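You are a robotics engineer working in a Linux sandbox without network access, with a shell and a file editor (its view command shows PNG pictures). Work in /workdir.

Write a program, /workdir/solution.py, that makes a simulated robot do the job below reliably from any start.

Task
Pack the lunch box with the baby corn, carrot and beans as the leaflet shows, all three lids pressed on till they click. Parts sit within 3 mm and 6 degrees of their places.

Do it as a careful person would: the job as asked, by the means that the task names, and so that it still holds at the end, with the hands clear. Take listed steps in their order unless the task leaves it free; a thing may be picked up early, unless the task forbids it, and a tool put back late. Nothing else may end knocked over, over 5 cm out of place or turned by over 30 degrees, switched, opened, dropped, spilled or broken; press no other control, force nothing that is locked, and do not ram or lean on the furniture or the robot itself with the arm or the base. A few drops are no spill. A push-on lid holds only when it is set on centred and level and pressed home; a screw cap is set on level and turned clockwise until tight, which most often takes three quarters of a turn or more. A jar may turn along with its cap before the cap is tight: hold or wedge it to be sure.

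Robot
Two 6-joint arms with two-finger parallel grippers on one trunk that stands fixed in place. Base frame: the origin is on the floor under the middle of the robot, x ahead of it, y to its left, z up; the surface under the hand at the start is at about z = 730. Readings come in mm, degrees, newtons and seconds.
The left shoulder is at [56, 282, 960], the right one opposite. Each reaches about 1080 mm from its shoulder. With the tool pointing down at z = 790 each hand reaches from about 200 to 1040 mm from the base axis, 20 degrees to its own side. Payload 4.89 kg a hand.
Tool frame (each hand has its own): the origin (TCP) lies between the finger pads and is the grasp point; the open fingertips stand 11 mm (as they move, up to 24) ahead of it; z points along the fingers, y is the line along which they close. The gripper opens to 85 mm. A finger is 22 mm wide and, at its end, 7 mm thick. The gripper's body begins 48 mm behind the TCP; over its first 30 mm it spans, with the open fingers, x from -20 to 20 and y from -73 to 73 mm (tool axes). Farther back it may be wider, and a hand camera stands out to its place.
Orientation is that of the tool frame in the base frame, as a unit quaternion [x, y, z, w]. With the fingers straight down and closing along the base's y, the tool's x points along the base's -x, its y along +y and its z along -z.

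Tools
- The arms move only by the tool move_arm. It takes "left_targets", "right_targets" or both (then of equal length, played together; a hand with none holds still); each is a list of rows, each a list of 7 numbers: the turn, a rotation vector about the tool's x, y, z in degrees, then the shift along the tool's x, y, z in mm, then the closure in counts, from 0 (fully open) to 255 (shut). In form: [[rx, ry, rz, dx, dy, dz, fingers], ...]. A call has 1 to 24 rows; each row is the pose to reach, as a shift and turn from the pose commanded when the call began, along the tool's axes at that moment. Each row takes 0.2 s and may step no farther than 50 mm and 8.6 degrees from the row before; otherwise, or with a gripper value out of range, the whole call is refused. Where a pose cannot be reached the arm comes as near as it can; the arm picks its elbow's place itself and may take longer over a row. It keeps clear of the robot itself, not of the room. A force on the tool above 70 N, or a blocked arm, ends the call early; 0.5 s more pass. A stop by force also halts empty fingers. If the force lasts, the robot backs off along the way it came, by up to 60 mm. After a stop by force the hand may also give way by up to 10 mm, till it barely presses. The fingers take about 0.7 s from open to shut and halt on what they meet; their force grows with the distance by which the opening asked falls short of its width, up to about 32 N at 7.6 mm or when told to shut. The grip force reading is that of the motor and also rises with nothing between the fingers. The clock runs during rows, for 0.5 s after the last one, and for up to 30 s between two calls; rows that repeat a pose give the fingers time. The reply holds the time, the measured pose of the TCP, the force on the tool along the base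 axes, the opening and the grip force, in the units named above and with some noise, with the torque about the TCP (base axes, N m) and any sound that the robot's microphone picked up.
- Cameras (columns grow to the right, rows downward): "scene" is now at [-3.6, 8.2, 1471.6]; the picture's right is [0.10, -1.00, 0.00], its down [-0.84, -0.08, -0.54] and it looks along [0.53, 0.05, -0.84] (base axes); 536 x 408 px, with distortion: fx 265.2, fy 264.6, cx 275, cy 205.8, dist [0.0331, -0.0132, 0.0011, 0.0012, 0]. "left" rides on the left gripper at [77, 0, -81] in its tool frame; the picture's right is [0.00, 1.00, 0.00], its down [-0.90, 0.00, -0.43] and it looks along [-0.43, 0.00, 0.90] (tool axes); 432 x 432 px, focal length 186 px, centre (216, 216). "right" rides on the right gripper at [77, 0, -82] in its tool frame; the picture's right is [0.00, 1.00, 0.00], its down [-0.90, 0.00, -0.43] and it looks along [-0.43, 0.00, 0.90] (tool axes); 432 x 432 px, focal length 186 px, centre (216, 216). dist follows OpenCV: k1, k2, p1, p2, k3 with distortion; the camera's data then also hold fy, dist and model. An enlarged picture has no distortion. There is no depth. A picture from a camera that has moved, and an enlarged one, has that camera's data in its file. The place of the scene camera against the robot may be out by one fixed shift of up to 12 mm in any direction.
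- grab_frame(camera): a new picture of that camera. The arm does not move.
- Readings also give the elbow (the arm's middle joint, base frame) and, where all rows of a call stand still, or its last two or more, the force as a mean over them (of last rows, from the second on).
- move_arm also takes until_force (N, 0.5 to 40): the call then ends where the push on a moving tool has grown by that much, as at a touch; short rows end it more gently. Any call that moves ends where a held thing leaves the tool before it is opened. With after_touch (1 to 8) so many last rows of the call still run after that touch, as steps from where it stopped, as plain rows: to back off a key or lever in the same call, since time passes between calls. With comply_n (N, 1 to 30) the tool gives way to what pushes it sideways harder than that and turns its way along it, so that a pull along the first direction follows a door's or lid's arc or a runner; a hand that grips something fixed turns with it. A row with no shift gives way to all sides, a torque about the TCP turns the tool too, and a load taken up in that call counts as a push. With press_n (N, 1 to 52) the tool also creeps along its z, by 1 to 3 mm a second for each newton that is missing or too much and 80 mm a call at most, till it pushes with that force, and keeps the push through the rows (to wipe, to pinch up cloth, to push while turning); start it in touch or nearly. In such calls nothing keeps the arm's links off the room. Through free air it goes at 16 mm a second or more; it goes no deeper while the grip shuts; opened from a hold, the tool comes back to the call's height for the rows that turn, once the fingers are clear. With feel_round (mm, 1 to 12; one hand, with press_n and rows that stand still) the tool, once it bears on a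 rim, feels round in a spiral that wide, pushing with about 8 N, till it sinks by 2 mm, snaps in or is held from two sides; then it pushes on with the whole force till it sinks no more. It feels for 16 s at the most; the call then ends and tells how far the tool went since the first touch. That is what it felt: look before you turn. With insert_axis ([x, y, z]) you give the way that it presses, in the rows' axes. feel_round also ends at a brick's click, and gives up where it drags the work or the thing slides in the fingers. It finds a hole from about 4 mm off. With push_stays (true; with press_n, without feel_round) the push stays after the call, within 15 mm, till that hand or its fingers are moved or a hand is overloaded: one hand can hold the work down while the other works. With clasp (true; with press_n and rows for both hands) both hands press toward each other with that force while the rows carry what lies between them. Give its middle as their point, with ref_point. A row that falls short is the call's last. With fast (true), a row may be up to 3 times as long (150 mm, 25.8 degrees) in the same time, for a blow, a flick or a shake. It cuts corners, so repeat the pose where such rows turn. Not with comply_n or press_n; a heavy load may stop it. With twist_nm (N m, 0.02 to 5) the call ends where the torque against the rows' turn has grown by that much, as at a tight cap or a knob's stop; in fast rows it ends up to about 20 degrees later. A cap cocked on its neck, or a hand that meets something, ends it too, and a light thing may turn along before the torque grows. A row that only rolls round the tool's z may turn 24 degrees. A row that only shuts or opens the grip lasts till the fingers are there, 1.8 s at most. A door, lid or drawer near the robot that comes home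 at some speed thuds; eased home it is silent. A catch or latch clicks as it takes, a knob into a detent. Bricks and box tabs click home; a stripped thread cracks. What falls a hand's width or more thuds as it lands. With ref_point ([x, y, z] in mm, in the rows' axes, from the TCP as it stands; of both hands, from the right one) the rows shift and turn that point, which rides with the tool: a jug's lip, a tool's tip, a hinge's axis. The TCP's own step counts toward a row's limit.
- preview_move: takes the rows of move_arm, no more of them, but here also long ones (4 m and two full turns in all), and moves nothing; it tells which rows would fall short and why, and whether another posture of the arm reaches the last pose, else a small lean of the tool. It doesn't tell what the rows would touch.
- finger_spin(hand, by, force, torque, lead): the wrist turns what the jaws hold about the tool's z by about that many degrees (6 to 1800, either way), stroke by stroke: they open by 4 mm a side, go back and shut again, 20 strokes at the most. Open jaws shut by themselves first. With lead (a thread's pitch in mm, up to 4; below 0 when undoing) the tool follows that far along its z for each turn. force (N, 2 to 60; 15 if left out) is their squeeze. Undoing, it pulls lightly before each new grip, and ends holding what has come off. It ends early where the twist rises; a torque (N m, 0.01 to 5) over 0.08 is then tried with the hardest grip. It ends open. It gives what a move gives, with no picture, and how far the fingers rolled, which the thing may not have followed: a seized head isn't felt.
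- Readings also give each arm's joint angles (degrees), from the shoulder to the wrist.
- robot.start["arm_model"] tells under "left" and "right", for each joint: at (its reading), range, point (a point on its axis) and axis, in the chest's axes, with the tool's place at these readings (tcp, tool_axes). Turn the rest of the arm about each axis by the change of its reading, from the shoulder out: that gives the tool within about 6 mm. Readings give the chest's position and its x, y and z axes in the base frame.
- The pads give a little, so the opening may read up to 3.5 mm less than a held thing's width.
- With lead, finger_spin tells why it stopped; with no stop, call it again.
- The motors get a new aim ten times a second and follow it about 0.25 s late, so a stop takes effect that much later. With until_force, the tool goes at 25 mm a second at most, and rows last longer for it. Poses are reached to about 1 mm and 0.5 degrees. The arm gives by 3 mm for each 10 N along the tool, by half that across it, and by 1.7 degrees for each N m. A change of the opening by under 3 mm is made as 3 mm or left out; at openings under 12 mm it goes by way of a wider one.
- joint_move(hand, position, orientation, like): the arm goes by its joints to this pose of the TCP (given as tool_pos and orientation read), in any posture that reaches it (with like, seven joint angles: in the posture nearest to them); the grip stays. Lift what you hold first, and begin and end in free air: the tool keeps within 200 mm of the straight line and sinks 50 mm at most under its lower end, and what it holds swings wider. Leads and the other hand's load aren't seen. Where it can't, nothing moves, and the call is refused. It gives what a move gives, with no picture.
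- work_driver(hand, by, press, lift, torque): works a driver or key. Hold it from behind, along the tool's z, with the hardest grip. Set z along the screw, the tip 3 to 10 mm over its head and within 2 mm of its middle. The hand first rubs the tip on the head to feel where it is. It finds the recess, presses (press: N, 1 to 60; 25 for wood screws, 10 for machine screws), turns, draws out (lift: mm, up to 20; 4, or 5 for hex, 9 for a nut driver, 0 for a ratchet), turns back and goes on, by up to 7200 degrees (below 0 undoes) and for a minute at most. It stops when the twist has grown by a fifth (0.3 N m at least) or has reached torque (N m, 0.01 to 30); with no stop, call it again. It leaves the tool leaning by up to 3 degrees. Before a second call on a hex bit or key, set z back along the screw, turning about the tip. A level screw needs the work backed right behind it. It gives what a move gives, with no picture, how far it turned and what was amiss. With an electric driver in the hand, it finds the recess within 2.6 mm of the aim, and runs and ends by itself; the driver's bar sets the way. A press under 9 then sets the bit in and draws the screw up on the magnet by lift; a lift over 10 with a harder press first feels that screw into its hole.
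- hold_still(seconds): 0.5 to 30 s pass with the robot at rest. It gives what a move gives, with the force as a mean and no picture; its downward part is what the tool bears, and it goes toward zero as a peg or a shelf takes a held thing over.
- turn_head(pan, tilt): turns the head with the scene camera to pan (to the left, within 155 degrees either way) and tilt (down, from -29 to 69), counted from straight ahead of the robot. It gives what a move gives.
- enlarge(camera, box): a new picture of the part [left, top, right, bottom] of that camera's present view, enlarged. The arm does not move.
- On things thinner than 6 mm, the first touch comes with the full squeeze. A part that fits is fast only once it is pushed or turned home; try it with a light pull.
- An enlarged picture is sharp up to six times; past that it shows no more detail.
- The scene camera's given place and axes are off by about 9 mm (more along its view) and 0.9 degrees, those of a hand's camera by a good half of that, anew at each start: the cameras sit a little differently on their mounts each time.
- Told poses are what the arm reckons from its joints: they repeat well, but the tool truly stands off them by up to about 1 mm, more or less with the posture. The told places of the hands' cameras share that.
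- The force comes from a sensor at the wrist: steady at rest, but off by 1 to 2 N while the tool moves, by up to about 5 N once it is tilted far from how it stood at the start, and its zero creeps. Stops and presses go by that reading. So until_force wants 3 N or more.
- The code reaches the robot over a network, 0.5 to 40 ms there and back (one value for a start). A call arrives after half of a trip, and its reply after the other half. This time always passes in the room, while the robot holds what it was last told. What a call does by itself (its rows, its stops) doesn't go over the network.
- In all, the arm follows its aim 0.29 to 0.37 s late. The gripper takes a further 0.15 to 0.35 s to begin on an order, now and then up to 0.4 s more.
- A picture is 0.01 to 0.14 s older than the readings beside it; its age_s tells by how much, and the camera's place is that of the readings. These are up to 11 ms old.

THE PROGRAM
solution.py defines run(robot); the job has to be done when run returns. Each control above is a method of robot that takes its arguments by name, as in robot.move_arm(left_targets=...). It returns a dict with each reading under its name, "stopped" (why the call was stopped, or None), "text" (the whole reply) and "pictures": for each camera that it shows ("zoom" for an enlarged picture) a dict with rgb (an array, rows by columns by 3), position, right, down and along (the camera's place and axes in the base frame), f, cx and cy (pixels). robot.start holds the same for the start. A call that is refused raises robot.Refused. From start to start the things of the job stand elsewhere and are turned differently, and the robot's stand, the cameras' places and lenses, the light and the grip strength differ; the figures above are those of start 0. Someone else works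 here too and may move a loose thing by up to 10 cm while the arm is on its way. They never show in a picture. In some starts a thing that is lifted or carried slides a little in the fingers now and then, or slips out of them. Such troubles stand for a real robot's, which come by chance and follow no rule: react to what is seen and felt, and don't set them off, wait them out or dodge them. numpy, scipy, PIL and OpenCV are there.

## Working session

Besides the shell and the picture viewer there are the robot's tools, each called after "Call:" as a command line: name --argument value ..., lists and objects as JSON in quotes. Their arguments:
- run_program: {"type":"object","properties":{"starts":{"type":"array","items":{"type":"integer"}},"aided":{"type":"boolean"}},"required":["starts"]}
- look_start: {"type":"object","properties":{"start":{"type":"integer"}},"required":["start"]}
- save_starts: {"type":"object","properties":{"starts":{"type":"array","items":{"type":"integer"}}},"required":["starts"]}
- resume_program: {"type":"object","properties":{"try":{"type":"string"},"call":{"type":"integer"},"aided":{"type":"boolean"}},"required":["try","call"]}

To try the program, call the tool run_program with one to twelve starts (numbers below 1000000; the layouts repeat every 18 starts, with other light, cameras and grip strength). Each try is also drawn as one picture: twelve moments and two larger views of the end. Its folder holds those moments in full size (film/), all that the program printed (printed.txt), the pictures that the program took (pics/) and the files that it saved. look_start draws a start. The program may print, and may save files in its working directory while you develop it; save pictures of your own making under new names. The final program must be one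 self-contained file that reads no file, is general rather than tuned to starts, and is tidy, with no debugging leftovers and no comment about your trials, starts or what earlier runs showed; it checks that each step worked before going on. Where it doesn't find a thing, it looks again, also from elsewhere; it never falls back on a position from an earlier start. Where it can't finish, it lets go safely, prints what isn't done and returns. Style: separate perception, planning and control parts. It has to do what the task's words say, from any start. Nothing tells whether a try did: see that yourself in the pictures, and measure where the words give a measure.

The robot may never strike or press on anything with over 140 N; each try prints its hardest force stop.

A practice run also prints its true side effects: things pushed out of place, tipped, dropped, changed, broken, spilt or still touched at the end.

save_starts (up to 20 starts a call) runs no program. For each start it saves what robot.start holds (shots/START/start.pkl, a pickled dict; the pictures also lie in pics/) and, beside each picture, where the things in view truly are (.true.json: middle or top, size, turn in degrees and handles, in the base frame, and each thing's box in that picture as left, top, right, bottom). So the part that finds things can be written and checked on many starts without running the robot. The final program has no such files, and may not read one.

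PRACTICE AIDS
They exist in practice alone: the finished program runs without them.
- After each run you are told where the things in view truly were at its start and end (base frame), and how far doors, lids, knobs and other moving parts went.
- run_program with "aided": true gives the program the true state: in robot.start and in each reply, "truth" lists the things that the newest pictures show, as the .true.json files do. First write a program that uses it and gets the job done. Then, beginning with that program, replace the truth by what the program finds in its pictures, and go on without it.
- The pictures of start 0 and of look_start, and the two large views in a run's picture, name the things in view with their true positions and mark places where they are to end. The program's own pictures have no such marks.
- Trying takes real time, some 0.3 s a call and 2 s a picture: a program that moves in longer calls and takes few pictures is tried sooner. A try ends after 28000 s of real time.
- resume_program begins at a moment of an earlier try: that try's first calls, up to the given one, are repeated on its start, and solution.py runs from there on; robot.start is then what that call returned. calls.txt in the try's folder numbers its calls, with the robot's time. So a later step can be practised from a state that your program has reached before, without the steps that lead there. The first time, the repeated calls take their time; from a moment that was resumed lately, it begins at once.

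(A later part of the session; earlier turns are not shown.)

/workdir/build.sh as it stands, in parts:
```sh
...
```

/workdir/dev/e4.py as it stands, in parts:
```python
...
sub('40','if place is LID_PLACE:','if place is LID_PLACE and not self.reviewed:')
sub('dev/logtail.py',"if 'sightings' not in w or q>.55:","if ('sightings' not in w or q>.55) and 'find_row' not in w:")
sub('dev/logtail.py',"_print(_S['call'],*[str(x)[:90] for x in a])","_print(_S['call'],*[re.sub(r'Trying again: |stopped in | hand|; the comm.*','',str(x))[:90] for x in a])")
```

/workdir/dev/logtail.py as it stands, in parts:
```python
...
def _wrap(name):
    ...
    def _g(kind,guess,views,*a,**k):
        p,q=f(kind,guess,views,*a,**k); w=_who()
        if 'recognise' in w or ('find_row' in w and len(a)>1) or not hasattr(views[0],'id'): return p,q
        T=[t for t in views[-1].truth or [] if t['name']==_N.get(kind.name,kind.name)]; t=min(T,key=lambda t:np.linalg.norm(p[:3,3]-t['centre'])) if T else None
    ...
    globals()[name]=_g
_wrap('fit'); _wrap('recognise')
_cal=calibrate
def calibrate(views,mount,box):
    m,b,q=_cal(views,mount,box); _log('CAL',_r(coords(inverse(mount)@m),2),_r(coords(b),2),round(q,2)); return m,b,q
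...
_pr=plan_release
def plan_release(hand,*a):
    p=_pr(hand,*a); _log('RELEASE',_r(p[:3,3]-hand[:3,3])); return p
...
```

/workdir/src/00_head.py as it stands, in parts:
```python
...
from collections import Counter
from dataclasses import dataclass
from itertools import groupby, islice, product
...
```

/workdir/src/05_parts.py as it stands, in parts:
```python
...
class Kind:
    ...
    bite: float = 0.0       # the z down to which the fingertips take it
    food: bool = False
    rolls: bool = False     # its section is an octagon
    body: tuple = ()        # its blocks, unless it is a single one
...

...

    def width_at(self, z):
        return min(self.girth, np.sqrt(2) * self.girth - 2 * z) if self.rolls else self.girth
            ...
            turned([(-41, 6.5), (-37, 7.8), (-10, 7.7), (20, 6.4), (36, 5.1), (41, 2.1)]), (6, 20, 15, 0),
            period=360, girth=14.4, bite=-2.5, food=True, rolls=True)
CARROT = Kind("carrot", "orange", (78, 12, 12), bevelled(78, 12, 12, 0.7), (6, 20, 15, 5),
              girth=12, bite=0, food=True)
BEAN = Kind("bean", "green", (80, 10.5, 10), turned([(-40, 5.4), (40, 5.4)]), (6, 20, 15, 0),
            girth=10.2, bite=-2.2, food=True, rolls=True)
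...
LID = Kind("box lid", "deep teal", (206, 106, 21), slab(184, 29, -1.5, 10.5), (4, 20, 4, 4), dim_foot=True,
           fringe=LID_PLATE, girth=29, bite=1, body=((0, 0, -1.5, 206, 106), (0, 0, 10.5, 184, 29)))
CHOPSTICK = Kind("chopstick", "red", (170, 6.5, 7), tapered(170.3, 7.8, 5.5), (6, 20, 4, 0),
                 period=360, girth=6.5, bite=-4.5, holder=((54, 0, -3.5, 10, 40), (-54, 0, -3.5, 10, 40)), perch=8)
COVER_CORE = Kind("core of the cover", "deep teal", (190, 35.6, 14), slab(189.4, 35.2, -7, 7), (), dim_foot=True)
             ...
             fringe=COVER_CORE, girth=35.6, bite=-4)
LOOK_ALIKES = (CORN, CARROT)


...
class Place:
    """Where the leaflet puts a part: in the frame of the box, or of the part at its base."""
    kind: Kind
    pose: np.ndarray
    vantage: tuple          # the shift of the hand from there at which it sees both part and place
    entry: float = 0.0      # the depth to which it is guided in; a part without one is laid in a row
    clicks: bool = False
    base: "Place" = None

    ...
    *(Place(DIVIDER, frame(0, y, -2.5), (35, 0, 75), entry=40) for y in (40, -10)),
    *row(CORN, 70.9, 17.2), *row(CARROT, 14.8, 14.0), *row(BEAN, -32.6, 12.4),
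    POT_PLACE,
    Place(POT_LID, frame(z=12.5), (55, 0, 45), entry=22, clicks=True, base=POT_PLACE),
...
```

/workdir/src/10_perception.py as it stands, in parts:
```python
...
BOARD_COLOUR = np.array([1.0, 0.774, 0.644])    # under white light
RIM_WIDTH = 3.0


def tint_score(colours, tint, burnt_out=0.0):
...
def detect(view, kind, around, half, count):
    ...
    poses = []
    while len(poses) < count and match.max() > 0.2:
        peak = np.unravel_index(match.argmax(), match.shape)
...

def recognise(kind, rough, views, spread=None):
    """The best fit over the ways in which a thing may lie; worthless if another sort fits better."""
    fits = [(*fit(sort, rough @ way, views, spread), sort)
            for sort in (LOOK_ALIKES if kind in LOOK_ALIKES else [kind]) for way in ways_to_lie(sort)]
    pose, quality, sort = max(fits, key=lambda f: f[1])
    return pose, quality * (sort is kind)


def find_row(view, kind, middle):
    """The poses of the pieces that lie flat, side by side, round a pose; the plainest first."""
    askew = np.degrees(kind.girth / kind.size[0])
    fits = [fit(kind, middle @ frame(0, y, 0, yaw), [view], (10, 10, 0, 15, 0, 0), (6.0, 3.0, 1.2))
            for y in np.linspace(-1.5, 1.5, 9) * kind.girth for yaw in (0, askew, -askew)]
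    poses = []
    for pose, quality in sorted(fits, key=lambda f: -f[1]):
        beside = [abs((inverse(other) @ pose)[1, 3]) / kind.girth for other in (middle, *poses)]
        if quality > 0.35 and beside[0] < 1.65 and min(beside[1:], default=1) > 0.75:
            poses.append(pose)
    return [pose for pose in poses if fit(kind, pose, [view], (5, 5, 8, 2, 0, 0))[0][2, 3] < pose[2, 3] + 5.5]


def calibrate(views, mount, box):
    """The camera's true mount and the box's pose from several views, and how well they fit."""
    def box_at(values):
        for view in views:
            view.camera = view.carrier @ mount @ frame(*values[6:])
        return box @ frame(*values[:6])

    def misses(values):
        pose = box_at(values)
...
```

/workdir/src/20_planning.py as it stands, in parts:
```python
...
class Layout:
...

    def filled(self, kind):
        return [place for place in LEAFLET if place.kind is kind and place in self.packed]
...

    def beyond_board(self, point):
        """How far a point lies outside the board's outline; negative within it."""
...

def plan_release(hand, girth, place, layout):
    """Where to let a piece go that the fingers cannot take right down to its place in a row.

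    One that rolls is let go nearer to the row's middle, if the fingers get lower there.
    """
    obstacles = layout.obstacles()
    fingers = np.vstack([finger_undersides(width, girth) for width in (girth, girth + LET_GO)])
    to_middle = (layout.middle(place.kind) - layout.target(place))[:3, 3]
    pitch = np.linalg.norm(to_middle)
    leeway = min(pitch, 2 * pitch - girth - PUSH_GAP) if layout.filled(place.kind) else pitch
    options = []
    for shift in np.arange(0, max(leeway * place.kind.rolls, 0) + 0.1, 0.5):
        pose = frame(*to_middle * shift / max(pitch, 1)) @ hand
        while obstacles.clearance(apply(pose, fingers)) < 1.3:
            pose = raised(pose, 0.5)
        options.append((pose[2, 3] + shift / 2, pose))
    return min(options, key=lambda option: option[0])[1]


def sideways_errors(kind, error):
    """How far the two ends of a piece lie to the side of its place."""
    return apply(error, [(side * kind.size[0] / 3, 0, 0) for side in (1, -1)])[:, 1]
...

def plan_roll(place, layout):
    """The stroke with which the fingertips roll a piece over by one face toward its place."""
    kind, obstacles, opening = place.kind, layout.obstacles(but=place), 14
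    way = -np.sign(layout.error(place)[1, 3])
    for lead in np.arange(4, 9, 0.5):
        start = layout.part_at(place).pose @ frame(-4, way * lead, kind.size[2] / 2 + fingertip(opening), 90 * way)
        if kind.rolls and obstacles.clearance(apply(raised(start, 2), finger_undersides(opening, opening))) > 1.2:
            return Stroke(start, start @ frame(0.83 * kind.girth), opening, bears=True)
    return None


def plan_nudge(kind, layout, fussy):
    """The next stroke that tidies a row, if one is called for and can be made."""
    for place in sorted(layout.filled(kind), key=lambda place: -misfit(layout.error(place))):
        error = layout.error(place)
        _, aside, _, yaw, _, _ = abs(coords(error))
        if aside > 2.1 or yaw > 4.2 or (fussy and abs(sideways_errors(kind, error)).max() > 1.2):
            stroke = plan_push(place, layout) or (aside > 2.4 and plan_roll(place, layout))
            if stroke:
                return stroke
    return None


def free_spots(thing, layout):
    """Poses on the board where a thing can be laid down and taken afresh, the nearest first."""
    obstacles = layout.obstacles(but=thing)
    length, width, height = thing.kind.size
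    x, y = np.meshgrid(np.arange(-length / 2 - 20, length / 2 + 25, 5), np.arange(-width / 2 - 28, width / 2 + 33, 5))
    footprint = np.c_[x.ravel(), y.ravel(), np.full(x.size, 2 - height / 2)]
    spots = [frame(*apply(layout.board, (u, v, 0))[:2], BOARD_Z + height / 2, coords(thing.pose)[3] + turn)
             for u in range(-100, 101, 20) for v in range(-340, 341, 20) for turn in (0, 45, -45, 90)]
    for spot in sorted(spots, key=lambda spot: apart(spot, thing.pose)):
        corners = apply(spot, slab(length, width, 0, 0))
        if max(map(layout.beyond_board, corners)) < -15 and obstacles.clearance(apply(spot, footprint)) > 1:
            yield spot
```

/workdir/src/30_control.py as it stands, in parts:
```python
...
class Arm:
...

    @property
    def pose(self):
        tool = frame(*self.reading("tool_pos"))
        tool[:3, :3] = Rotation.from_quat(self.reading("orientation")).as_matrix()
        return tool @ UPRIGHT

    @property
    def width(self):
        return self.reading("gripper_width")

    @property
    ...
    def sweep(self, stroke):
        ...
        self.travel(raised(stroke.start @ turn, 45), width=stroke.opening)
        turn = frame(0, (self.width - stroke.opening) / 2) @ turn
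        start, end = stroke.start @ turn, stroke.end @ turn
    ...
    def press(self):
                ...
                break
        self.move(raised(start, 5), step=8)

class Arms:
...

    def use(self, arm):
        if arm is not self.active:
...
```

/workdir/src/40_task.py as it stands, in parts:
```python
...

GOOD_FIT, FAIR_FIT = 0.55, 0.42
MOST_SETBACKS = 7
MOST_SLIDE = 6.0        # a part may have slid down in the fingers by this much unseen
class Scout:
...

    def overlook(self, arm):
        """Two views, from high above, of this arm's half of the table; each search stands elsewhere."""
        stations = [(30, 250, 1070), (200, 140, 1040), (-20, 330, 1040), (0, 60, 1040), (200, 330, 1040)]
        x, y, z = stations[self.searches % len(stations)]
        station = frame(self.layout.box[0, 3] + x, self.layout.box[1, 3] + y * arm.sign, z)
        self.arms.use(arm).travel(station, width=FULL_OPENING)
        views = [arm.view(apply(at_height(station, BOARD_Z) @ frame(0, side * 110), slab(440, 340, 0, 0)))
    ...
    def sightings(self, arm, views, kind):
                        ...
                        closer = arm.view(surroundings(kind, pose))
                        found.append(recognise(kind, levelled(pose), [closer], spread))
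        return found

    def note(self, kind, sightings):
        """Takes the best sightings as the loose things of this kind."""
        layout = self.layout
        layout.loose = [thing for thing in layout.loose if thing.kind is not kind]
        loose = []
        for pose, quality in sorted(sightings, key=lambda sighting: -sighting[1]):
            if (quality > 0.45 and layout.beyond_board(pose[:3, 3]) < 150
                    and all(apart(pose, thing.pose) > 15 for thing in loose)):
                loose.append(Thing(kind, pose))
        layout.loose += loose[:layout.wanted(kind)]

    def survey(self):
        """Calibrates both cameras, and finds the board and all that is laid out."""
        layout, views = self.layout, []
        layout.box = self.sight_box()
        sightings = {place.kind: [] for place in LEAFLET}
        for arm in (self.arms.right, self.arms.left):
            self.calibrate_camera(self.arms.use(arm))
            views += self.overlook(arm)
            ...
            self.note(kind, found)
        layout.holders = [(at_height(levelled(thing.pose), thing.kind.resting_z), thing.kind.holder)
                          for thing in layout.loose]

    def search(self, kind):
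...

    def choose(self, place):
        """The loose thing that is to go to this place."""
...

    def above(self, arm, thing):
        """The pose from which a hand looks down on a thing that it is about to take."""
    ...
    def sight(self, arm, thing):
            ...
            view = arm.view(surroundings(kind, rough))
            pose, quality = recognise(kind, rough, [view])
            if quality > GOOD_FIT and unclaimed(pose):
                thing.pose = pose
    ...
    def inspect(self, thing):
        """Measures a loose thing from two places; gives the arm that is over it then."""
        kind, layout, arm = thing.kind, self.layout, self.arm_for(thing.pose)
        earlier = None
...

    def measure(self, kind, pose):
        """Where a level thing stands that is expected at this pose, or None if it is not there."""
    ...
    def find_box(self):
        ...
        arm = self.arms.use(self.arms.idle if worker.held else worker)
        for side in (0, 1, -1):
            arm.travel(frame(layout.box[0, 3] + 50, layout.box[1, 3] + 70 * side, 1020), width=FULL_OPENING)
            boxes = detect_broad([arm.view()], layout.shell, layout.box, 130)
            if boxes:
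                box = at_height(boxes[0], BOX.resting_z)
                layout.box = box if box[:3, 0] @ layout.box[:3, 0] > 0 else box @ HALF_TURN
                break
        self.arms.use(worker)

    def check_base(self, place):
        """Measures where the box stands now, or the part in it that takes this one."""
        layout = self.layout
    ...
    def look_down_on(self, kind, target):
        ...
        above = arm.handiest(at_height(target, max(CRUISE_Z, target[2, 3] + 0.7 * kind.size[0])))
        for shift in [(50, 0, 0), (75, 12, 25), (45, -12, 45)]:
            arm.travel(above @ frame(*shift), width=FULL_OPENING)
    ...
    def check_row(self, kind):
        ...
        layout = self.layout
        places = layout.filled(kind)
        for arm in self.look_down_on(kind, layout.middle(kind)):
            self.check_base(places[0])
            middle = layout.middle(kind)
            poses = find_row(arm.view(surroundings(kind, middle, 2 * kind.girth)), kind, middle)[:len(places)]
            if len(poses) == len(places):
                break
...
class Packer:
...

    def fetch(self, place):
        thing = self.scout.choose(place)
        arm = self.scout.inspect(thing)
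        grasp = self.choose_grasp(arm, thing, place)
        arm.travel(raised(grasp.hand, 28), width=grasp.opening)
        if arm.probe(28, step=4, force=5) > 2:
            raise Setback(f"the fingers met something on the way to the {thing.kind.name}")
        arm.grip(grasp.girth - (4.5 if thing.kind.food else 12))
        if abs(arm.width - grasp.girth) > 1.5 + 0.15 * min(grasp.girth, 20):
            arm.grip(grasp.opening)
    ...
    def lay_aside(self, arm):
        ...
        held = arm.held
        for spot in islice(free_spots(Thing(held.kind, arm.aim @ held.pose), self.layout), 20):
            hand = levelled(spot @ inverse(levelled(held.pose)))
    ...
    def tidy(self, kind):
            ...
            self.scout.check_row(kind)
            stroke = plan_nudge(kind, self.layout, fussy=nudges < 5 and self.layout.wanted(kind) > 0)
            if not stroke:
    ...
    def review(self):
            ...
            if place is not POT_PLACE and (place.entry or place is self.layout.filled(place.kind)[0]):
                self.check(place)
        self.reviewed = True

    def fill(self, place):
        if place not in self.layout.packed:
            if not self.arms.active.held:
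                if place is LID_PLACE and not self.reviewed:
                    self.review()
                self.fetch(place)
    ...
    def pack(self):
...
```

```bash
cd /workdir/dev; python - <<'E'
from lg import *
ims=[]
for d,i in (('026_start12',229),('026_start4',169)):
    R=Run(d); F=[(n,f) for n,f in enumerate(R.F) if f['views']==[i]]; n,f=max(F,key=lambda a:a[1]['q']) if F else (None,None)
    v=R.view(i); t=[t for t in v.e['truth'] if t['name']=='short chopstick' and t['centre'][2]>790][0]; l=[t for t in v.e['truth'] if t['name']=='lunch box lid'][0]
    p,q=fit(CHOPSTICK,frame(*t['centre'][:2],795,t['yaw']),[v],(10,10,0,15,0,0)); print(t['centre'],l['centre'],coords(p),q,[coords(f['pose'])[:2] for f in R.F if f['views']==[i-1]])
    ims.append(overlay(globals(),v,CHOPSTICK,p)[:,120:312])
from PIL import Image
for s in (7,12): ims.append(np.array(Image.open(glob.glob(f'../shots/{s}/pics/*scene.png')[0]).convert('RGB')))
M=np.hstack([np.pad(i,((0,432-len(i)),(0,0),(0,0))) for i in ims]); grid([M],1)
E
```

```text
[617.0, 30.0, 796.0] [623.0, 30.0, 792.0] [618.88  29.92 795.   -90.1   -0.     0.  ] 0.524390243902439 [array([624.06,  30.17])]
[416.0, -20.0, 795.0] [423.0, -20.0, 792.0] [415.52 -20.59 795.   -89.52  -0.     0.  ] 1.0 [array([422.35, -20.23])]
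```

View /workdir/tmp/a.png

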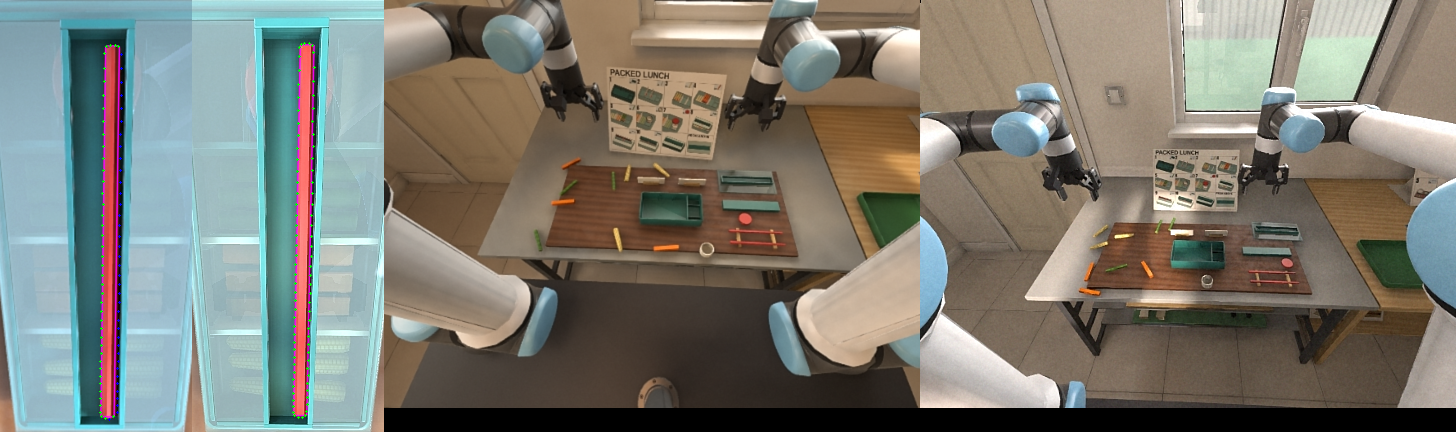

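```bash
cd /workdir; cp -r src tmp/src_026; cat > dev/e5.py <<'E'
import sys; sys.path.insert(0,'dev'); from ed import *
# ---- parts
sub('05','turned([(-40, 5.4), (40, 5.4)])','turned([(-40, 5.25), (40, 5.25)])')
sub('05','''           fringe=LID_PLATE, girth=29, bite=1, body=((0, 0, -1.5, 206, 106), (0, 0, 10.5, 184, 29)))''',
'''           fringe=LID_PLATE, girth=29, bite=1,
           body=((0, 0, -1.5, 206, 106), (0, 13.1, 10.5, 184, 2.8), (0, -13.1, 10.5, 184, 2.8),
                 (90.6, 0, 10.5, 2.8, 29), (-90.6, 0, 10.5, 2.8, 29)))''')
sub('05','''                 period=360, girth=6.5, bite=-4.5, holder=''','''                 period=360, girth=6.5, bite=-3.2, rolls=True,
                 holder=''')
sub('05','LOOK_ALIKES = (CORN, CARROT)\n','FOODS = (CORN, CARROT, BEAN)\n')
sub('05','    food: bool = False\n','')
sub('05',', food=True','',3)
sub('05','''    def width_at(self, z):''','''    @property
    def food(self):
        return self in FOODS

    @property
    def face(self):
        """The width of the face on which it lies."""
        return self.width_at(self.girth / 2)

    def width_at(self, z):''')
sub('05','''    *row(CORN, 70.9, 17.2), *row(CARROT, 14.8, 14.0), *row(BEAN, -32.6, 12.4),
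''','''    *row(CORN, 70.9, 17.2 - 0.9),   # a little closer than drawn, so the middle cob cannot roll far
    *row(CARROT, 14.8, 14.0),
    *row(BEAN, -32.6, 12.4 - 0.4),
''')
# ---- perception
between('10','def recognise(','def calibrate(','''def recognise(kind, rough, views, spread=None):
    """The best fit over the ways in which a thing may lie."""
    return max((fit(kind, rough @ way, views, spread) for way in ways_to_lie(kind)), key=lambda f: f[1])


def identify(kind, rough, views, spread=None):
    """Recognises a thing in sharp views; the fit is worthless if another food fits better."""
    pose, quality = recognise(kind, rough, views, spread)
    for rival in FOODS if kind.food else ():
        lying = raised(levelled(pose), (rival.size[2] - kind.size[2]) / 2)
        if rival is not kind and recognise(rival, lying, views, spread)[1] > quality:
            return pose, 0.0
    return pose, quality


def find_row(views, kind, middle):
    """The poses of the pieces that lie flat, side by side, round a pose; the plainest first."""
    askew = np.degrees(kind.girth / kind.size[0])
    fits = [fit(kind, middle @ frame(0, y, 0, yaw), views[-1:], (10, 10, 0, 15, 0, 0), (6.0, 3.0, 1.2))
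            for y in np.linspace(-1.5, 1.5, 9) * kind.girth for yaw in (0, askew, -askew)]
    poses = []
    for pose, quality in sorted(fits, key=lambda f: -f[1]):
        beside = [abs((inverse(other) @ pose)[1, 3]) / kind.girth for other in (middle, *poses)]
        if quality > 0.35 and beside[0] < 1.65 and min(beside[1:], default=1) > 0.75:
            poses.append(pose)
    return [pose for pose in poses if fit(kind, pose, views, (5, 5, 8, 2, 0, 0))[0][2, 3] < pose[2, 3] + 5]


''')
# ---- planning
sub('20','''    kind: Kind
    pose: np.ndarray

''','''    kind: Kind
    pose: np.ndarray
    quality: float = 1.0    # how well it fitted when it was sighted
    tries: int = 0

''')
sub('20','''    def filled(self, kind):''','''    def lying(self, kind):
        return [thing for thing in self.loose if thing.kind is kind]

    def filled(self, kind):''')
sub('20','''    def beyond_board(self, point):''','''    def in_its_row(self, thing):
        x, y, z, yaw, _, _ = coords(inverse(self.middle(thing.kind)) @ thing.pose)
        return (abs(x) < 10 and abs(y) < 1.6 * thing.kind.girth and abs(z) < 3
                and abs(wrapped(yaw, thing.kind.period)) < 20)

    def beyond_board(self, point):''')
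between('20','def plan_release(','def sideways_errors(','''def plan_release(hand, girth, place, layout):
    """Where to let a piece go that the fingers cannot take right down to its place in a row.

    A piece of food can be pushed outward but not back from a wall. It is let go a little nearer
    to the row's middle, and nearer still if the fingers get lower there.
    """
    kind, obstacles = place.kind, layout.obstacles()
    fingers = np.vstack([finger_undersides(width, girth) for width in (girth, girth + LET_GO)])
    to_middle = (layout.middle(kind) - layout.target(place))[:3, 3]
    pitch = np.linalg.norm(to_middle)
    leeway = np.clip(2 * pitch - girth - PUSH_GAP if layout.filled(kind) else pitch, 0, pitch * kind.food)
    options = []
    for shift in np.arange(min(leeway, 0 if kind.rolls else 3), leeway + 0.1, 0.5):
        pose = frame(*to_middle * shift / max(pitch, 1)) @ hand
        while obstacles.clearance(apply(pose, fingers)) < 1.3:
            pose = raised(pose, 0.5)
        options.append((pose[2, 3] + shift / 2, pose))
    return min(options, key=lambda option: option[0])[1]


''')
between('20','def plan_roll(','def free_spots(','''def plan_roll(place, layout):
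    """The stroke with which one fingertip, bearing on a piece, rolls it over by one face."""
    kind, obstacles = place.kind, layout.obstacles(but=place)
    top = layout.part_at(place).pose @ frame(z=kind.size[2] / 2, yaw=180 * (layout.error(place)[1, 3] > 0))
    for overhang, opening in product((2, 1.2, 0.4, -0.4), range(25, 86, 5)):
        start = top @ frame(0, -kind.face / 2 - overhang - opening / 2, fingertip(opening))
        end = start @ frame(0, 2 * kind.face)
        fingers = np.vstack([apply(raised(hand, 1.5), finger_undersides(opening, opening)) for hand in (start, end)])
        if obstacles.clearance(fingers) > 1:
            return Stroke(start, end, opening, bears=True)
    return None


def plan_nudge(kind, layout, fussy):
    """The next stroke that tidies a row, if one is called for and can be made."""
    for place in sorted(layout.filled(kind), key=lambda place: -misfit(layout.error(place))):
        _, aside, _, yaw, _, _ = abs(coords(layout.error(place)))
        most_aside, most_yaw = (0.9, 2.6) if fussy else (1.7, 4.2)
        stroke = (aside > most_aside or yaw > most_yaw) and plan_push(place, layout)
        worth_rolling = aside > 0.63 * kind.face or (aside > 2.2 and layout.wanted(kind))
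        stroke = stroke or (kind.rolls and worth_rolling and plan_roll(place, layout))
        if stroke:
            return stroke
    return None


''')
sub('20','''    length, width, height = thing.kind.size
    x, y = np.meshgrid(np.arange(-length / 2 - 20, length / 2 + 25, 5), np.arange(-width / 2 - 28, width / 2 + 33, 5))
''','''    length, width, height = thing.kind.size
    length *= 2 - thing.quality     # it may stick out either way if it was not seen well in the hand
    x, y = np.meshgrid(np.arange(-length / 2 - 20, length / 2 + 25, 5),
                       np.arange(-width / 2 - 28, width / 2 + 33, 5))
''')
# ---- control
sub('30','turn = frame(0, (self.width - stroke.opening) / 2) @ turn','turn = frame(0, (self.width - stroke.opening) / (-2 if stroke.bears else 2)) @ turn')
sub('30','''        self.move(raised(start, 5), step=8)''','''        with suppress(Setback):     # the robot may take the lid that stays behind for a lost load
            self.move(raised(start, 5), step=8)''')
sub('00','from dataclasses','from contextlib import suppress\nfrom dataclasses')
between('30','    def use(self, arm):',None,'''    def use(self, arm, far=False):
        if arm is not self.active:
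            self.park(far)
            self.active = arm
        return arm

    def park(self, far=False):
        """Takes the working hand aside; far aside if the other one has to reach across."""
        x, y, z = (640, 600, 1150) if far else (480, 440, 1030)
        self.active.travel(frame(x, y * self.active.sign, z))
''')
# ---- task
sub('40','GOOD_FIT, FAIR_FIT = 0.55, 0.42\n','''SURE_FIT, GOOD_FIT, FAIR_FIT = 0.72, 0.55, 0.42
LOOKOUTS = [(30, 250, 1070), (200, 140, 1040), (-20, 330, 1040), (0, 60, 1040), (200, 330, 1040)]
''')
between('40','    def overlook(','        self.arms.use(arm).travel(station','''    def overlook(self, arm):
        """Two views, from high above, of this arm's half of the table; each search stands elsewhere."""
        x, y, z = LOOKOUTS[self.searches % len(LOOKOUTS)]
        station = frame(self.layout.box[0, 3] + x, self.layout.box[1, 3] + y * arm.sign, z)
''')
sub('40','found.append(recognise(kind, levelled(pose), [closer], spread))','found.append(identify(kind, levelled(pose), [closer], spread))')
between('40','    def note(','    def survey(','''    def note(self, kind, sightings):
        """Keeps the best of these and the earlier sightings as the loose things of this kind."""
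        layout = self.layout
        racks = [pose for pose, blocks in layout.holders if blocks is not kind.holder]
        things = layout.lying(kind) + [
            Thing(kind, pose, quality - 0.3 * any(apart(pose, rack) < 25 for rack in racks))
            for pose, quality in sightings if layout.beyond_board(pose[:3, 3]) < 150]
        layout.loose = [thing for thing in layout.loose if thing.kind is not kind]
        for thing in sorted(things, key=lambda thing: -thing.quality):
            others = layout.lying(kind)
            if (thing.quality > FAIR_FIT and len(others) < layout.wanted(kind)
                    and all(apart(thing.pose, other.pose) > 15 for other in others)):
                layout.loose.append(thing)
        if kind.holder and not self.searches:
            layout.holders += [(at_height(levelled(thing.pose), kind.resting_z), kind.holder)
                               for thing in layout.lying(kind)]

''')
sub('40','''        layout.holders = [(at_height(levelled(thing.pose), thing.kind.resting_z), thing.kind.holder)
                          for thing in layout.loose]
''','')
between('40','    def choose(','    def above(','''    def choose(self, kind):
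        """The loose thing of this kind to take next; looks from elsewhere till one is plain to see."""
        for _ in LOOKOUTS:
            if not any(thing.quality > SURE_FIT for thing in self.layout.lying(kind)):
                self.search(kind)
        if not self.layout.lying(kind):
            raise Setback(f"no {kind.name} is to be seen")
        thing = min(self.layout.lying(kind), key=lambda thing: (thing.tries, -thing.quality))
        thing.tries += 1
        return thing

    def arm_for(self, thing):
        """The arm on that side, or near the middle the one at work; else the one that can reach."""
        side = thing.pose[1, 3] - self.layout.box[1, 3] / 2 + 60 * self.arms.active.sign
        arm = self.arms.use(self.arms.left if side > 0 else self.arms.right)
        hand = self.above(arm, thing)
        if arm.can_reach(hand, at_height(hand, thing.pose[2, 3] + 15)):
            return arm
        return self.arms.use(self.arms.idle, far=True)

''')
sub('40','''            pose, quality = recognise(kind, rough, [view])
            if quality > GOOD_FIT and unclaimed''','''            pose, quality = identify(kind, rough, [view])
            if quality > GOOD_FIT and unclaimed''')
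between('40','        kind, layout, arm = thing.kind, self.layout, self.arm_for(','    def measure(','''        kind, layout, arm = thing.kind, self.layout, self.arm_for(thing)
        earlier = None
        for x, y, z in [(30, 70, 45), (0, 0, 0), (40, -50, 45), (80, 20, 10), (0, 50, 20)]:
            hand = self.above(arm, thing)
            hand = hand @ frame(x, np.copysign(1, (inverse(hand) @ layout.board)[1, 3]) * y, z)
            if not arm.can_reach(hand):
                continue
            arm.travel(hand, width=FULL_OPENING)
            if earlier:
                views = [earlier, arm.view(surroundings(kind, thing.pose))]
                pose, quality = max(fit(kind, thing.pose, views), recognise(kind, levelled(thing.pose), views),
                                    key=lambda f: f[1])
                if quality > GOOD_FIT:
                    thing.pose, thing.quality = rested(kind, pose), quality
                    return arm
            earlier = self.sight(arm, thing) or earlier
        layout.loose.remove(thing)
        raise Setback(f"the {kind.name} is not where it was")

    def check_hold(self, arm):
        """Measures how the held thing sits, by the simplest slide that fits; tells whether it sits well."""
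        held, kind = arm.held, arm.held.kind
        view = arm.view(surroundings(kind, arm.pose @ held.pose))
        fits = [fit(kind, view.carrier @ held.pose, [view], (along, 0.5, down, 0.5 * (not kind.round), pitch, 0))
                for along, down, pitch in [(3 if kind.food else 0.4, 0, 0), (0, 5, 0), (8, 5, 12)]]
        held.quality = max(quality for _, quality in fits)
        enough = held.quality * (0.42 if kind.food else 0.83)
        held.pose = inverse(view.carrier) @ next(pose for pose, quality in fits if quality >= enough)
        return held.quality > FAIR_FIT and well_held(held)

''')
sub('40','''        places = layout.filled(kind)
        for arm in''','''        places, views = layout.filled(kind), []
        for arm in''')
sub('40','''            poses = find_row(arm.view(surroundings(kind, middle, 2 * kind.girth)), kind, middle)[:len(places)]
''','''            views.append(arm.view(surroundings(kind, middle, 2 * kind.girth)))
            poses = find_row(views, kind, middle)[:len(places)]
''')
sub('40','[(50, 0, 0), (75, 12, 25), (45, -12, 45)]','[(50, 0, 0), (70, 20, 10), (40, -20, 10)]')
sub('40','''    def fetch(self, place):
        thing = self.scout.choose(place)
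        arm = self.scout.inspect(thing)
        grasp =''','''    def fetch(self, place):
        """Takes hold of a part for this place, unless it lies in its row already."""
        thing = self.scout.choose(place.kind)
        arm = self.scout.inspect(thing)
        if not place.entry and self.layout.in_its_row(thing):
            self.layout.loose.remove(thing)
            self.layout.pack(place, thing.pose)
            return
        grasp =''')
sub('40','fussy=nudges < 5 and self.layout.wanted(kind) > 0','fussy=nudges < 4 and kind.food and self.layout.wanted(kind)')
between('40','    def fill(','        self.check(place)\n        if place.clicks','''    def fill(self, place):
        if place not in self.layout.packed and not self.arms.active.held:
            if place is LID_PLACE and not self.reviewed:
                self.review()
            self.fetch(place)
        if self.arms.active.held:
            self.arms.active.clicks = 0
            self.put(self.arms.active, place)
''')
sub('40','''            except Setback as setback:
                print(f"While withdrawing: {setback}")''','''            except (Setback, self.scout.robot.Refused) as trouble:
                print(f"While withdrawing: {trouble}")''')
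# ---- dev log
sub('dev/logtail.py',"_wrap('fit'); _wrap('recognise')","_wrap('fit'); _wrap('recognise'); _wrap('identify')")
sub('dev/logtail.py',"if 'recognise' in w or","if 'recognise' in w or 'identify' in w or")
E
python dev/e5.py && ./build.sh dev/logtail.py
```

```text
1635 solution.py
```

```bash
cd /workdir; cat > dev/e6.py <<'E'
import sys; sys.path.insert(0,'dev'); from ed import *
sub('05','12.4 - 0.4','12.4')
sub('40','SURE_FIT, GOOD_FIT, FAIR_FIT = 0.72, 0.55, 0.42\n','')
sub('10','RIM_WIDTH = 3.0\n','RIM_WIDTH = 3.0\nSURE_FIT, GOOD_FIT, FAIR_FIT = 0.72, 0.55, 0.42    # shares of an outline that a picture bears out\n')
between('20','def free_spots(',None,'''def free_spots(thing, layout):
    """Poses on the board where a thing can be laid down and taken afresh, the nearest first.

    One that was not seen well in the hand may stick out either way, and gets more room if there is any.
    """
    obstacles = layout.obstacles(but=thing)
    length, width, height = thing.kind.size
    yaws = coords(thing.pose)[3] + np.array([0, 45, -45, 90])
    spots = [frame(*apply(layout.board, (u, v, 0))[:2], BOARD_Z + height / 2, yaw)
             for u, v, yaw in product(range(-120, 121, 20), range(-340, 341, 20), yaws)]
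    for room in [2 * length] * (thing.quality < FAIR_FIT) + [length]:
        footprint = np.array(list(product(np.arange(-room / 2 - 20, room / 2 + 25, 5),
                                          np.arange(-width / 2 - 28, width / 2 + 33, 5), [2 - height / 2])))
        for spot in sorted(spots, key=lambda spot: apart(spot, thing.pose)):
            on_board = max(map(layout.beyond_board, apply(spot, slab(room, width, 0, 0)))) < -15
            if on_board and obstacles.clearance(apply(spot, footprint)) > 1:
                yield spot

''')
sub('20','[2 * length] * (thing.quality < FAIR_FIT) + [length]','(2 * length, length) if thing.quality < FAIR_FIT else (length,)')
sub('40','free_spots(Thing(held.kind, arm.aim @ held.pose), self.layout)','free_spots(Thing(held.kind, arm.aim @ held.pose, held.quality), self.layout)')
between('40','        for side in (0, 1, -1):\n            arm.travel(frame(layout.box[0, 3] + 50','    def check_base(','''        try:
            for side in (0, 1, -1):
                arm.travel(frame(layout.box[0, 3] + 50, layout.box[1, 3] + 70 * side, 1020), width=FULL_OPENING)
                for box in detect_broad([arm.view()], layout.shell, layout.box, 130):
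                    box = at_height(box, BOX.resting_z)
                    layout.box = box if box[:3, 0] @ layout.box[:3, 0] > 0 else box @ HALF_TURN
                    return
        finally:
            self.arms.use(worker)

''')
E
python dev/e6.py && ./build.sh dev/logtail.py; for k in "chopstick cover" "sauce pot \[" divider "box lid"; do grep -h -m1 "NOTE $k" runs/026_*/log.txt | sed -E 's/.* of //' | python -c "
import sys; print('$k',[[q for _,q in eval(l)[:3]] for l in sys.stdin])" 2>/dev/null; done; cd dev; cat > p11.py <<'E'
from lg import *
import glob,collections
res=collections.defaultdict(list)
for d in ('026_start0','026_start5','026_start17','026_start12','026_start1'):
    R=Run(d); seen=collections.Counter()
    for n,f in enumerate(R.F):
        k=KINDS[f['kind']]; w=R.V[f['views'][0]]['who'].split('/')[-1]
        if not k.food or f['f']!='recognise' or len(f['views'])>1 or w not in('sight','sightings'): continue
        true=bool(f['truth'] and np.hypot(*(f['pose'][:2,3]-f['truth']['centre'][:2]))<15); key=(k,w,true,*(f['pose'][:2,3]//30))
        seen[key]+=1
        if seen[key]==1 and f['q']>.5: res[k.name,w,true].append(round(float(identify(k,f['guess'],R.views(n),*f['args'])[1]),2))
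for k in sorted(res): print(k,sorted(res[k])[:6] if k[2] else sorted(res[k])[::-1][:10],len(res[k]))
R=Run('026_start0'); I=[i for i,v in enumerate(R.V) if v['who'].endswith('check_row')][-3:]
box=[f['pose'] for f in R.F if f['kind']=='box' and 'measure' in f['who']][-1]; mid=box@frame(0,70.9,7.2-18)
for j in (1,2,3): print([coords(inverse(mid)@p)[:2] for p in find_row([R.view(i) for i in I[:j]],CORN,mid)])
E
time python p11.py
```

```text
1639 solution.py
chopstick cover [[1.0, 0.59, 0.59], [1.0], [1.0], [1.0, 0.5], [1.0], [1.0], [1.0, 0.7], [1.0, 0.52], [1.0], [1.0]]
sauce pot \[ [[0.58], [0.89], [], [0.98, 0.97], [0.76], [], [0.97], [1.0, 0.66], [1.0], [0.88]]
divider [[0.99, 0.99, 0.99], [0.99, 0.99, 0.87], [0.89, 0.86, 0.85], [1.0, 0.99, 0.91], [0.88, 0.78, 0.77], [0.78, 0.76, 0.75], [0.97, 0.96, 0.77], [0.9, 0.89, 0.79], [0.79, 0.78, 0.77], [0.8, 0.78, 0.77]]
box lid [[1.0, 1.0, 0.36], [0.99, 0.36], [0.99, 0.44], [1.0, 0.36], [0.98, 0.37], [], [1.0, 0.38], [0.9, 0.43], [1.0, 0.37], [1.0, 0.44]]
('baby corn', 'sight', False) [0.63, 0.0, 0.0, 0.0, 0.0, 0.0] 6
('baby corn', 'sight', True) [0.0, 0.91, 0.94, 0.95, 0.98, 0.99] 11
('baby corn', 'sightings', False) [0.65, 0.63, 0.56, 0.53, 0.0, 0.0, 0.0, 0.0, 0.0] 9
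('baby corn', 'sightings', True) [0.69, 0.76, 0.93, 0.97, 0.99, 0.99] 13
('bean', 'sight', True) [0.95, 0.96, 1.0, 1.0, 1.0, 1.0] 10
('bean', 'sightings', True) [0.79, 0.84, 0.86, 0.87, 0.9, 0.91] 15
('carrot', 'sight', False) [0.0] 1
('carrot', 'sight', True) [0.94, 0.99, 0.99, 0.99, 1.0, 1.0] 7
('carrot', 'sightings', False) [0.79] 1
('carrot', 'sightings', True) [0.82, 0.87, 0.91, 0.94, 0.95, 0.95] 15
[]
[array([-1.13, 17.35])]
[array([ -0.68, -17.56]), array([-0.85, 17.34]), array([-1.03, -0.15])]
real	0m11.923s
user	0m11.441s
sys	0m0.360s
```

```bash
cd /workdir/dev; grep -E "NOTE (box lid|sauce pot \[)|CAL" ../runs/026_start3/log.txt | cut -c1-170; cat > p12.py <<'E'
from lg import *
ims=[]
for d in ('026_start0','026_start5','026_start17','026_start12','026_start1'):
    R=Run(d)
    for n,f in enumerate(R.F):
        if f['kind']=='baby corn' and f['who'].endswith('sight') and f['truth'] and np.hypot(*(f['pose'][:2,3]-f['truth']['centre'][:2]))<15 and f['q']>.5:
            V=R.views(n); p,q=identify(CORN,f['guess'],V)
            if q==0 and not ims: print(d,n,f['truth']['centre'],[round(recognise(k,raised(levelled(p),(k.size[2]-14.4)/2),V)[1],2) for k in FOODS]); ims+=R.show(n,p)
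R=Run('026_start3'); I=[i for i,v in enumerate(R.V) if v['who'].endswith('overlook')][:2]
ims+=[R.view(i).image for i in I]
for i in I:
    v=R.view(i); t=[t for t in v.e['truth'] if t['name'] in('lunch box lid','sauce pot')]
    for a in t:
        k=LID if 'lid' in a['name'] else POT; g=frame(*a['centre'][:2],k.resting_z,a['yaw']); print(i,a['name'],a['centre'],a['tilt'],'q at truth',round(recognise(k,g,[v],(20,20,0,*k.spread[1:]))[1],2),[coords(p)[[0,1,3]].round() for p in detect(v,k,g,100,2)])
grid(ims,3)
E
python p12.py
```

```text
[15 20s] CAL [1.06, -2.78, 7.79, 0.35, -0.45, -0.01] [623.06, 29.76, 764.0, 0.02, -0.0, 0.0] 0.99
[41 54s] CAL [-7.79, 4.69, -1.75, -0.11, -0.02, -0.4] [623.06, 29.68, 764.0, 0.01, -0.0, 0.0] 0.99
[60 60s] NOTE sauce pot [] of []
[60 60s] NOTE box lid [] of []
[481 637s] NOTE sauce pot [] of []
[491 649s] NOTE sauce pot [[490.0, 4.0, 754.0, 0.0]] of [([490.0, 4.0], 0.89)]
[574 753s] NOTE box lid [[792.0, -319.0, 752.0, 68.0]] of [([792.0, -319.0], 1.0), ([655.0, -238.0], 0.46)]
026_start0 139 [542.0, 195.0, 749.0] [np.float64(1.0), np.float64(0.94), np.float64(0.76)]
7 sauce pot [490.0, 4.0, 753.0] 0 q at truth 0.87 [array([586., -42.,   0.])]
7 lunch box lid [792.0, -319.0, 752.0] 0 q at truth 0.86 []
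8 sauce pot [490.0, 4.0, 753.0] 0 q at truth 0.0 []
8 lunch box lid [792.0, -319.0, 752.0] 0 q at truth 0.81 [array([ 790., -319.,   70.])]
```

View /workdir/tmp/a.png

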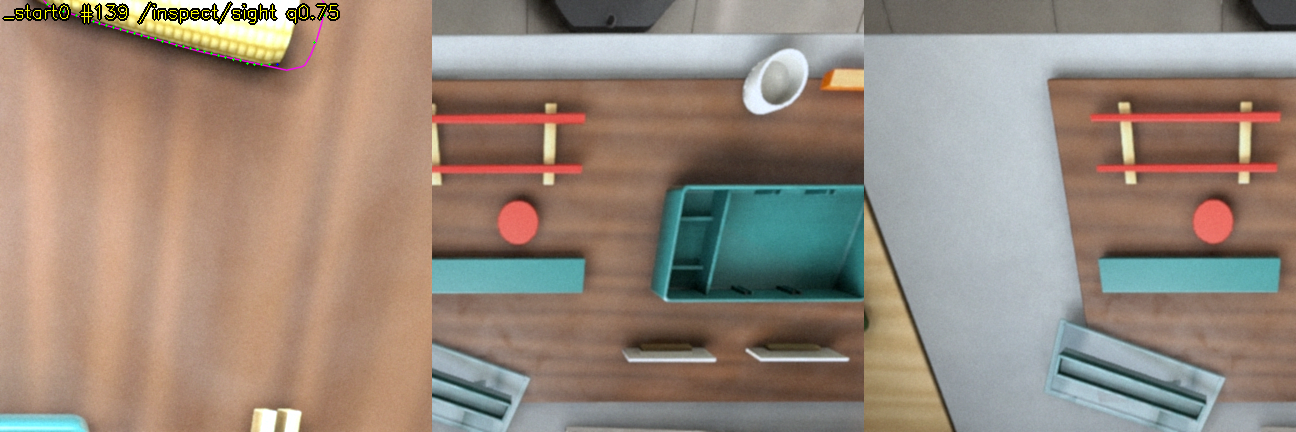

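```bash
cd /workdir/dev; python - <<'E'
from lg import *
R=Run('026_start3'); v=R.view(8)
print([(coords(p)[[0,1,3]].round(),round(recognise(LID,p,[v],(20,20,0,20,4,4))[1],2)) for p in detect(v,LID,frame(663,v.camera[1,3],LID.resting_z),330,6)])
R=Run('026_start0'); f=R.F[139]; V=R.views(139); p,q=recognise(CORN,f['guess'],V); print(coords(f['guess']),coords(p),q)
for k in (CARROT,BEAN): a,b=recognise(k,raised(levelled(p),(k.size[2]-14.4)/2),V); print(k.name,coords(a),b)
E
```

```text
[(array([ 654., -244.,   90.]), np.float64(0.53))]
[558.39 189.31 749.2    5.    -0.     0.  ] [548.45 193.39 749.08 172.12  -0.74   0.  ] 0.7547169811320755
carrot [544.14 199.15 747.8  170.94  -0.87  -0.87] 0.9354838709677419
bean [542.21 193.28 747.97 167.12   5.26   0.  ] 0.7608695652173914
```

```bash
cd /workdir; python - <<'E'
import sys; sys.path.insert(0,'dev'); from ed import *
sub('10','match.max() > 0.2:','match.max() > 0.12:')
E
./build.sh dev/logtail.py; cd dev; python - <<'E'
from lg import *
import time
R=Run('026_start3')
for i,k in ((8,LID),(7,POT)):
    v=R.view(i); print([(coords(p)[[0,1]].round().tolist(),round(float(recognise(k,p,[v],(20,20,0,*k.spread[1:]))[1]),2)) for p in detect(v,k,frame(663,v.camera[1,3],k.resting_z),330,6)])
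L=Layout(); L.box=frame(500,0,764); L.board=frame(530,0,736)
for p in LEAFLET[:-1]:
    if not p.entry:
        h=L.target(p)@frame(z=p.kind.bite+fingertip(p.kind.girth)); s=p.kind.name+' rel '+str((plan_release(h,p.kind.girth,p,L)-h)[:3,3])
        for e in (2.9,-2.9):
            L.pack(p,L.target(p)@frame(0,e)); t=time.time(); k=plan_nudge(p.kind,L,p.kind.food and L.wanted(p.kind)); s+=f" | {e} "+(f"{'ROLL' if k.bears else 'PUSH'} {k.opening} {coords(inverse(L.part_at(p).pose)@k.start)[1]:.1f}" if k else '-')
        print(s)
    L.pack(p,L.target(p))
t=time.time(); print(coords(next(free_spots(Thing(CHOPSTICK,frame(480,0,850,90),0.1),L))),coords(next(free_spots(Thing(LID,frame(480,0,850,90),0.1),L))),time.time()-t)
E
```

```text
1639 solution.py
[([654.0, -244.0], 0.53), ([789.0, -322.0], 0.82), ([770.0, -313.0], 0.41), ([813.0, -322.0], 0.5)]
[([666.0, -35.0], 0.49), ([585.0, -41.0], 0.37), ([630.0, -49.0], 0.35), ([670.0, 106.0], 0.36), ([662.0, -64.0], 0.45), ([741.0, -41.0], 0.35)]
baby corn rel [  0. -12.   0.] | 2.9 ROLL 25 17.5 | -2.9 PUSH 30 5.8
baby corn rel [ 0.   6.5 18.5] | 2.9 PUSH 35 -8.3 | -2.9 ROLL 25 -17.5
baby corn rel [ 0.   0.  11.5] | 2.9 - | -2.9 -
carrot rel [  0.  -11.   14.5] | 2.9 - | -2.9 PUSH 50 11.3
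carrot rel [ 0.   3.  26.5] | 2.9 PUSH 30 -7.0 | -2.9 -
carrot rel [ 0.   0.  14.5] | 2.9 - | -2.9 -
bean rel [  0. -11.  18.] | 2.9 - | -2.9 PUSH 45 9.6
bean rel [ 0.  0. 29.] | 2.9 PUSH 70 -27.9 | -2.9 ROLL 65 -35.8
bean rel [ 0.  0. 18.] | 2.9 - | -2.9 ROLL 75 -41.6
chopstick rel [ 0.   0.  11.5] | 2.9 PUSH 25 -7.8 | -2.9 ROLL 25 -15.0
chopstick rel [ 0.   0.  11.5] | 2.9 ROLL 25 15.0 | -2.9 ROLL 25 -15.8
[410.    0.  745.5  90.    0.    0. ] [ 490.  -200.   752.5  180.     0.     0. ] 0.9931309223175049
```

```bash
cd /workdir; python - <<'E'
import sys; sys.path.insert(0,'dev'); from ed import *
sub('20','''    for overhang, opening in product((2, 1.2, 0.4, -0.4), range(25, 86, 5)):
        start = top @ frame(0, -kind.face / 2 - overhang - opening / 2, fingertip(opening))
        end = start @ frame(0, 2 * kind.face)
''','''    for overhang, roll, opening in product((2, 1.2, 0.4, -0.4), (0, -4, -8), range(25, 86, 5)):
        tip = frame(0, -kind.face / 2 - overhang, roll=roll) @ frame(0, -opening / 2, fingertip(opening))
        start, end = top @ tip, top @ frame(0, 2 * kind.face) @ tip
''')
E
./build.sh dev/logtail.py; cd dev; python - <<'E'
from lg import *
L=Layout(); L.box=frame(500,0,764); L.board=frame(530,0,736)
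for p in LEAFLET[:11]:
    if p.kind is BEAN:
        for e in (2.9,-2.9):
            L.pack(p,L.target(p)@frame(0,e)); k=plan_roll(p,L); print(e,k and (k.opening,coords(inverse(L.part_at(p).pose)@k.start)))
    L.pack(p,L.target(p))
E
```

```text
1639 solution.py
2.9 (25, array([  0.  ,  14.94,  29.34, 180.  ,  -0.  ,  -4.  ]))
-2.9 None
2.9 None
-2.9 (65, array([  0.  , -35.81,  22.  ,   0.  ,  -0.  ,   0.  ]))
2.9 (30, array([  0.  ,  17.47,  29.04, 180.  ,  -0.  ,  -4.  ]))
-2.9 (75, array([  0.  , -41.61,  19.  ,   0.  ,  -0.  ,   0.  ]))
```

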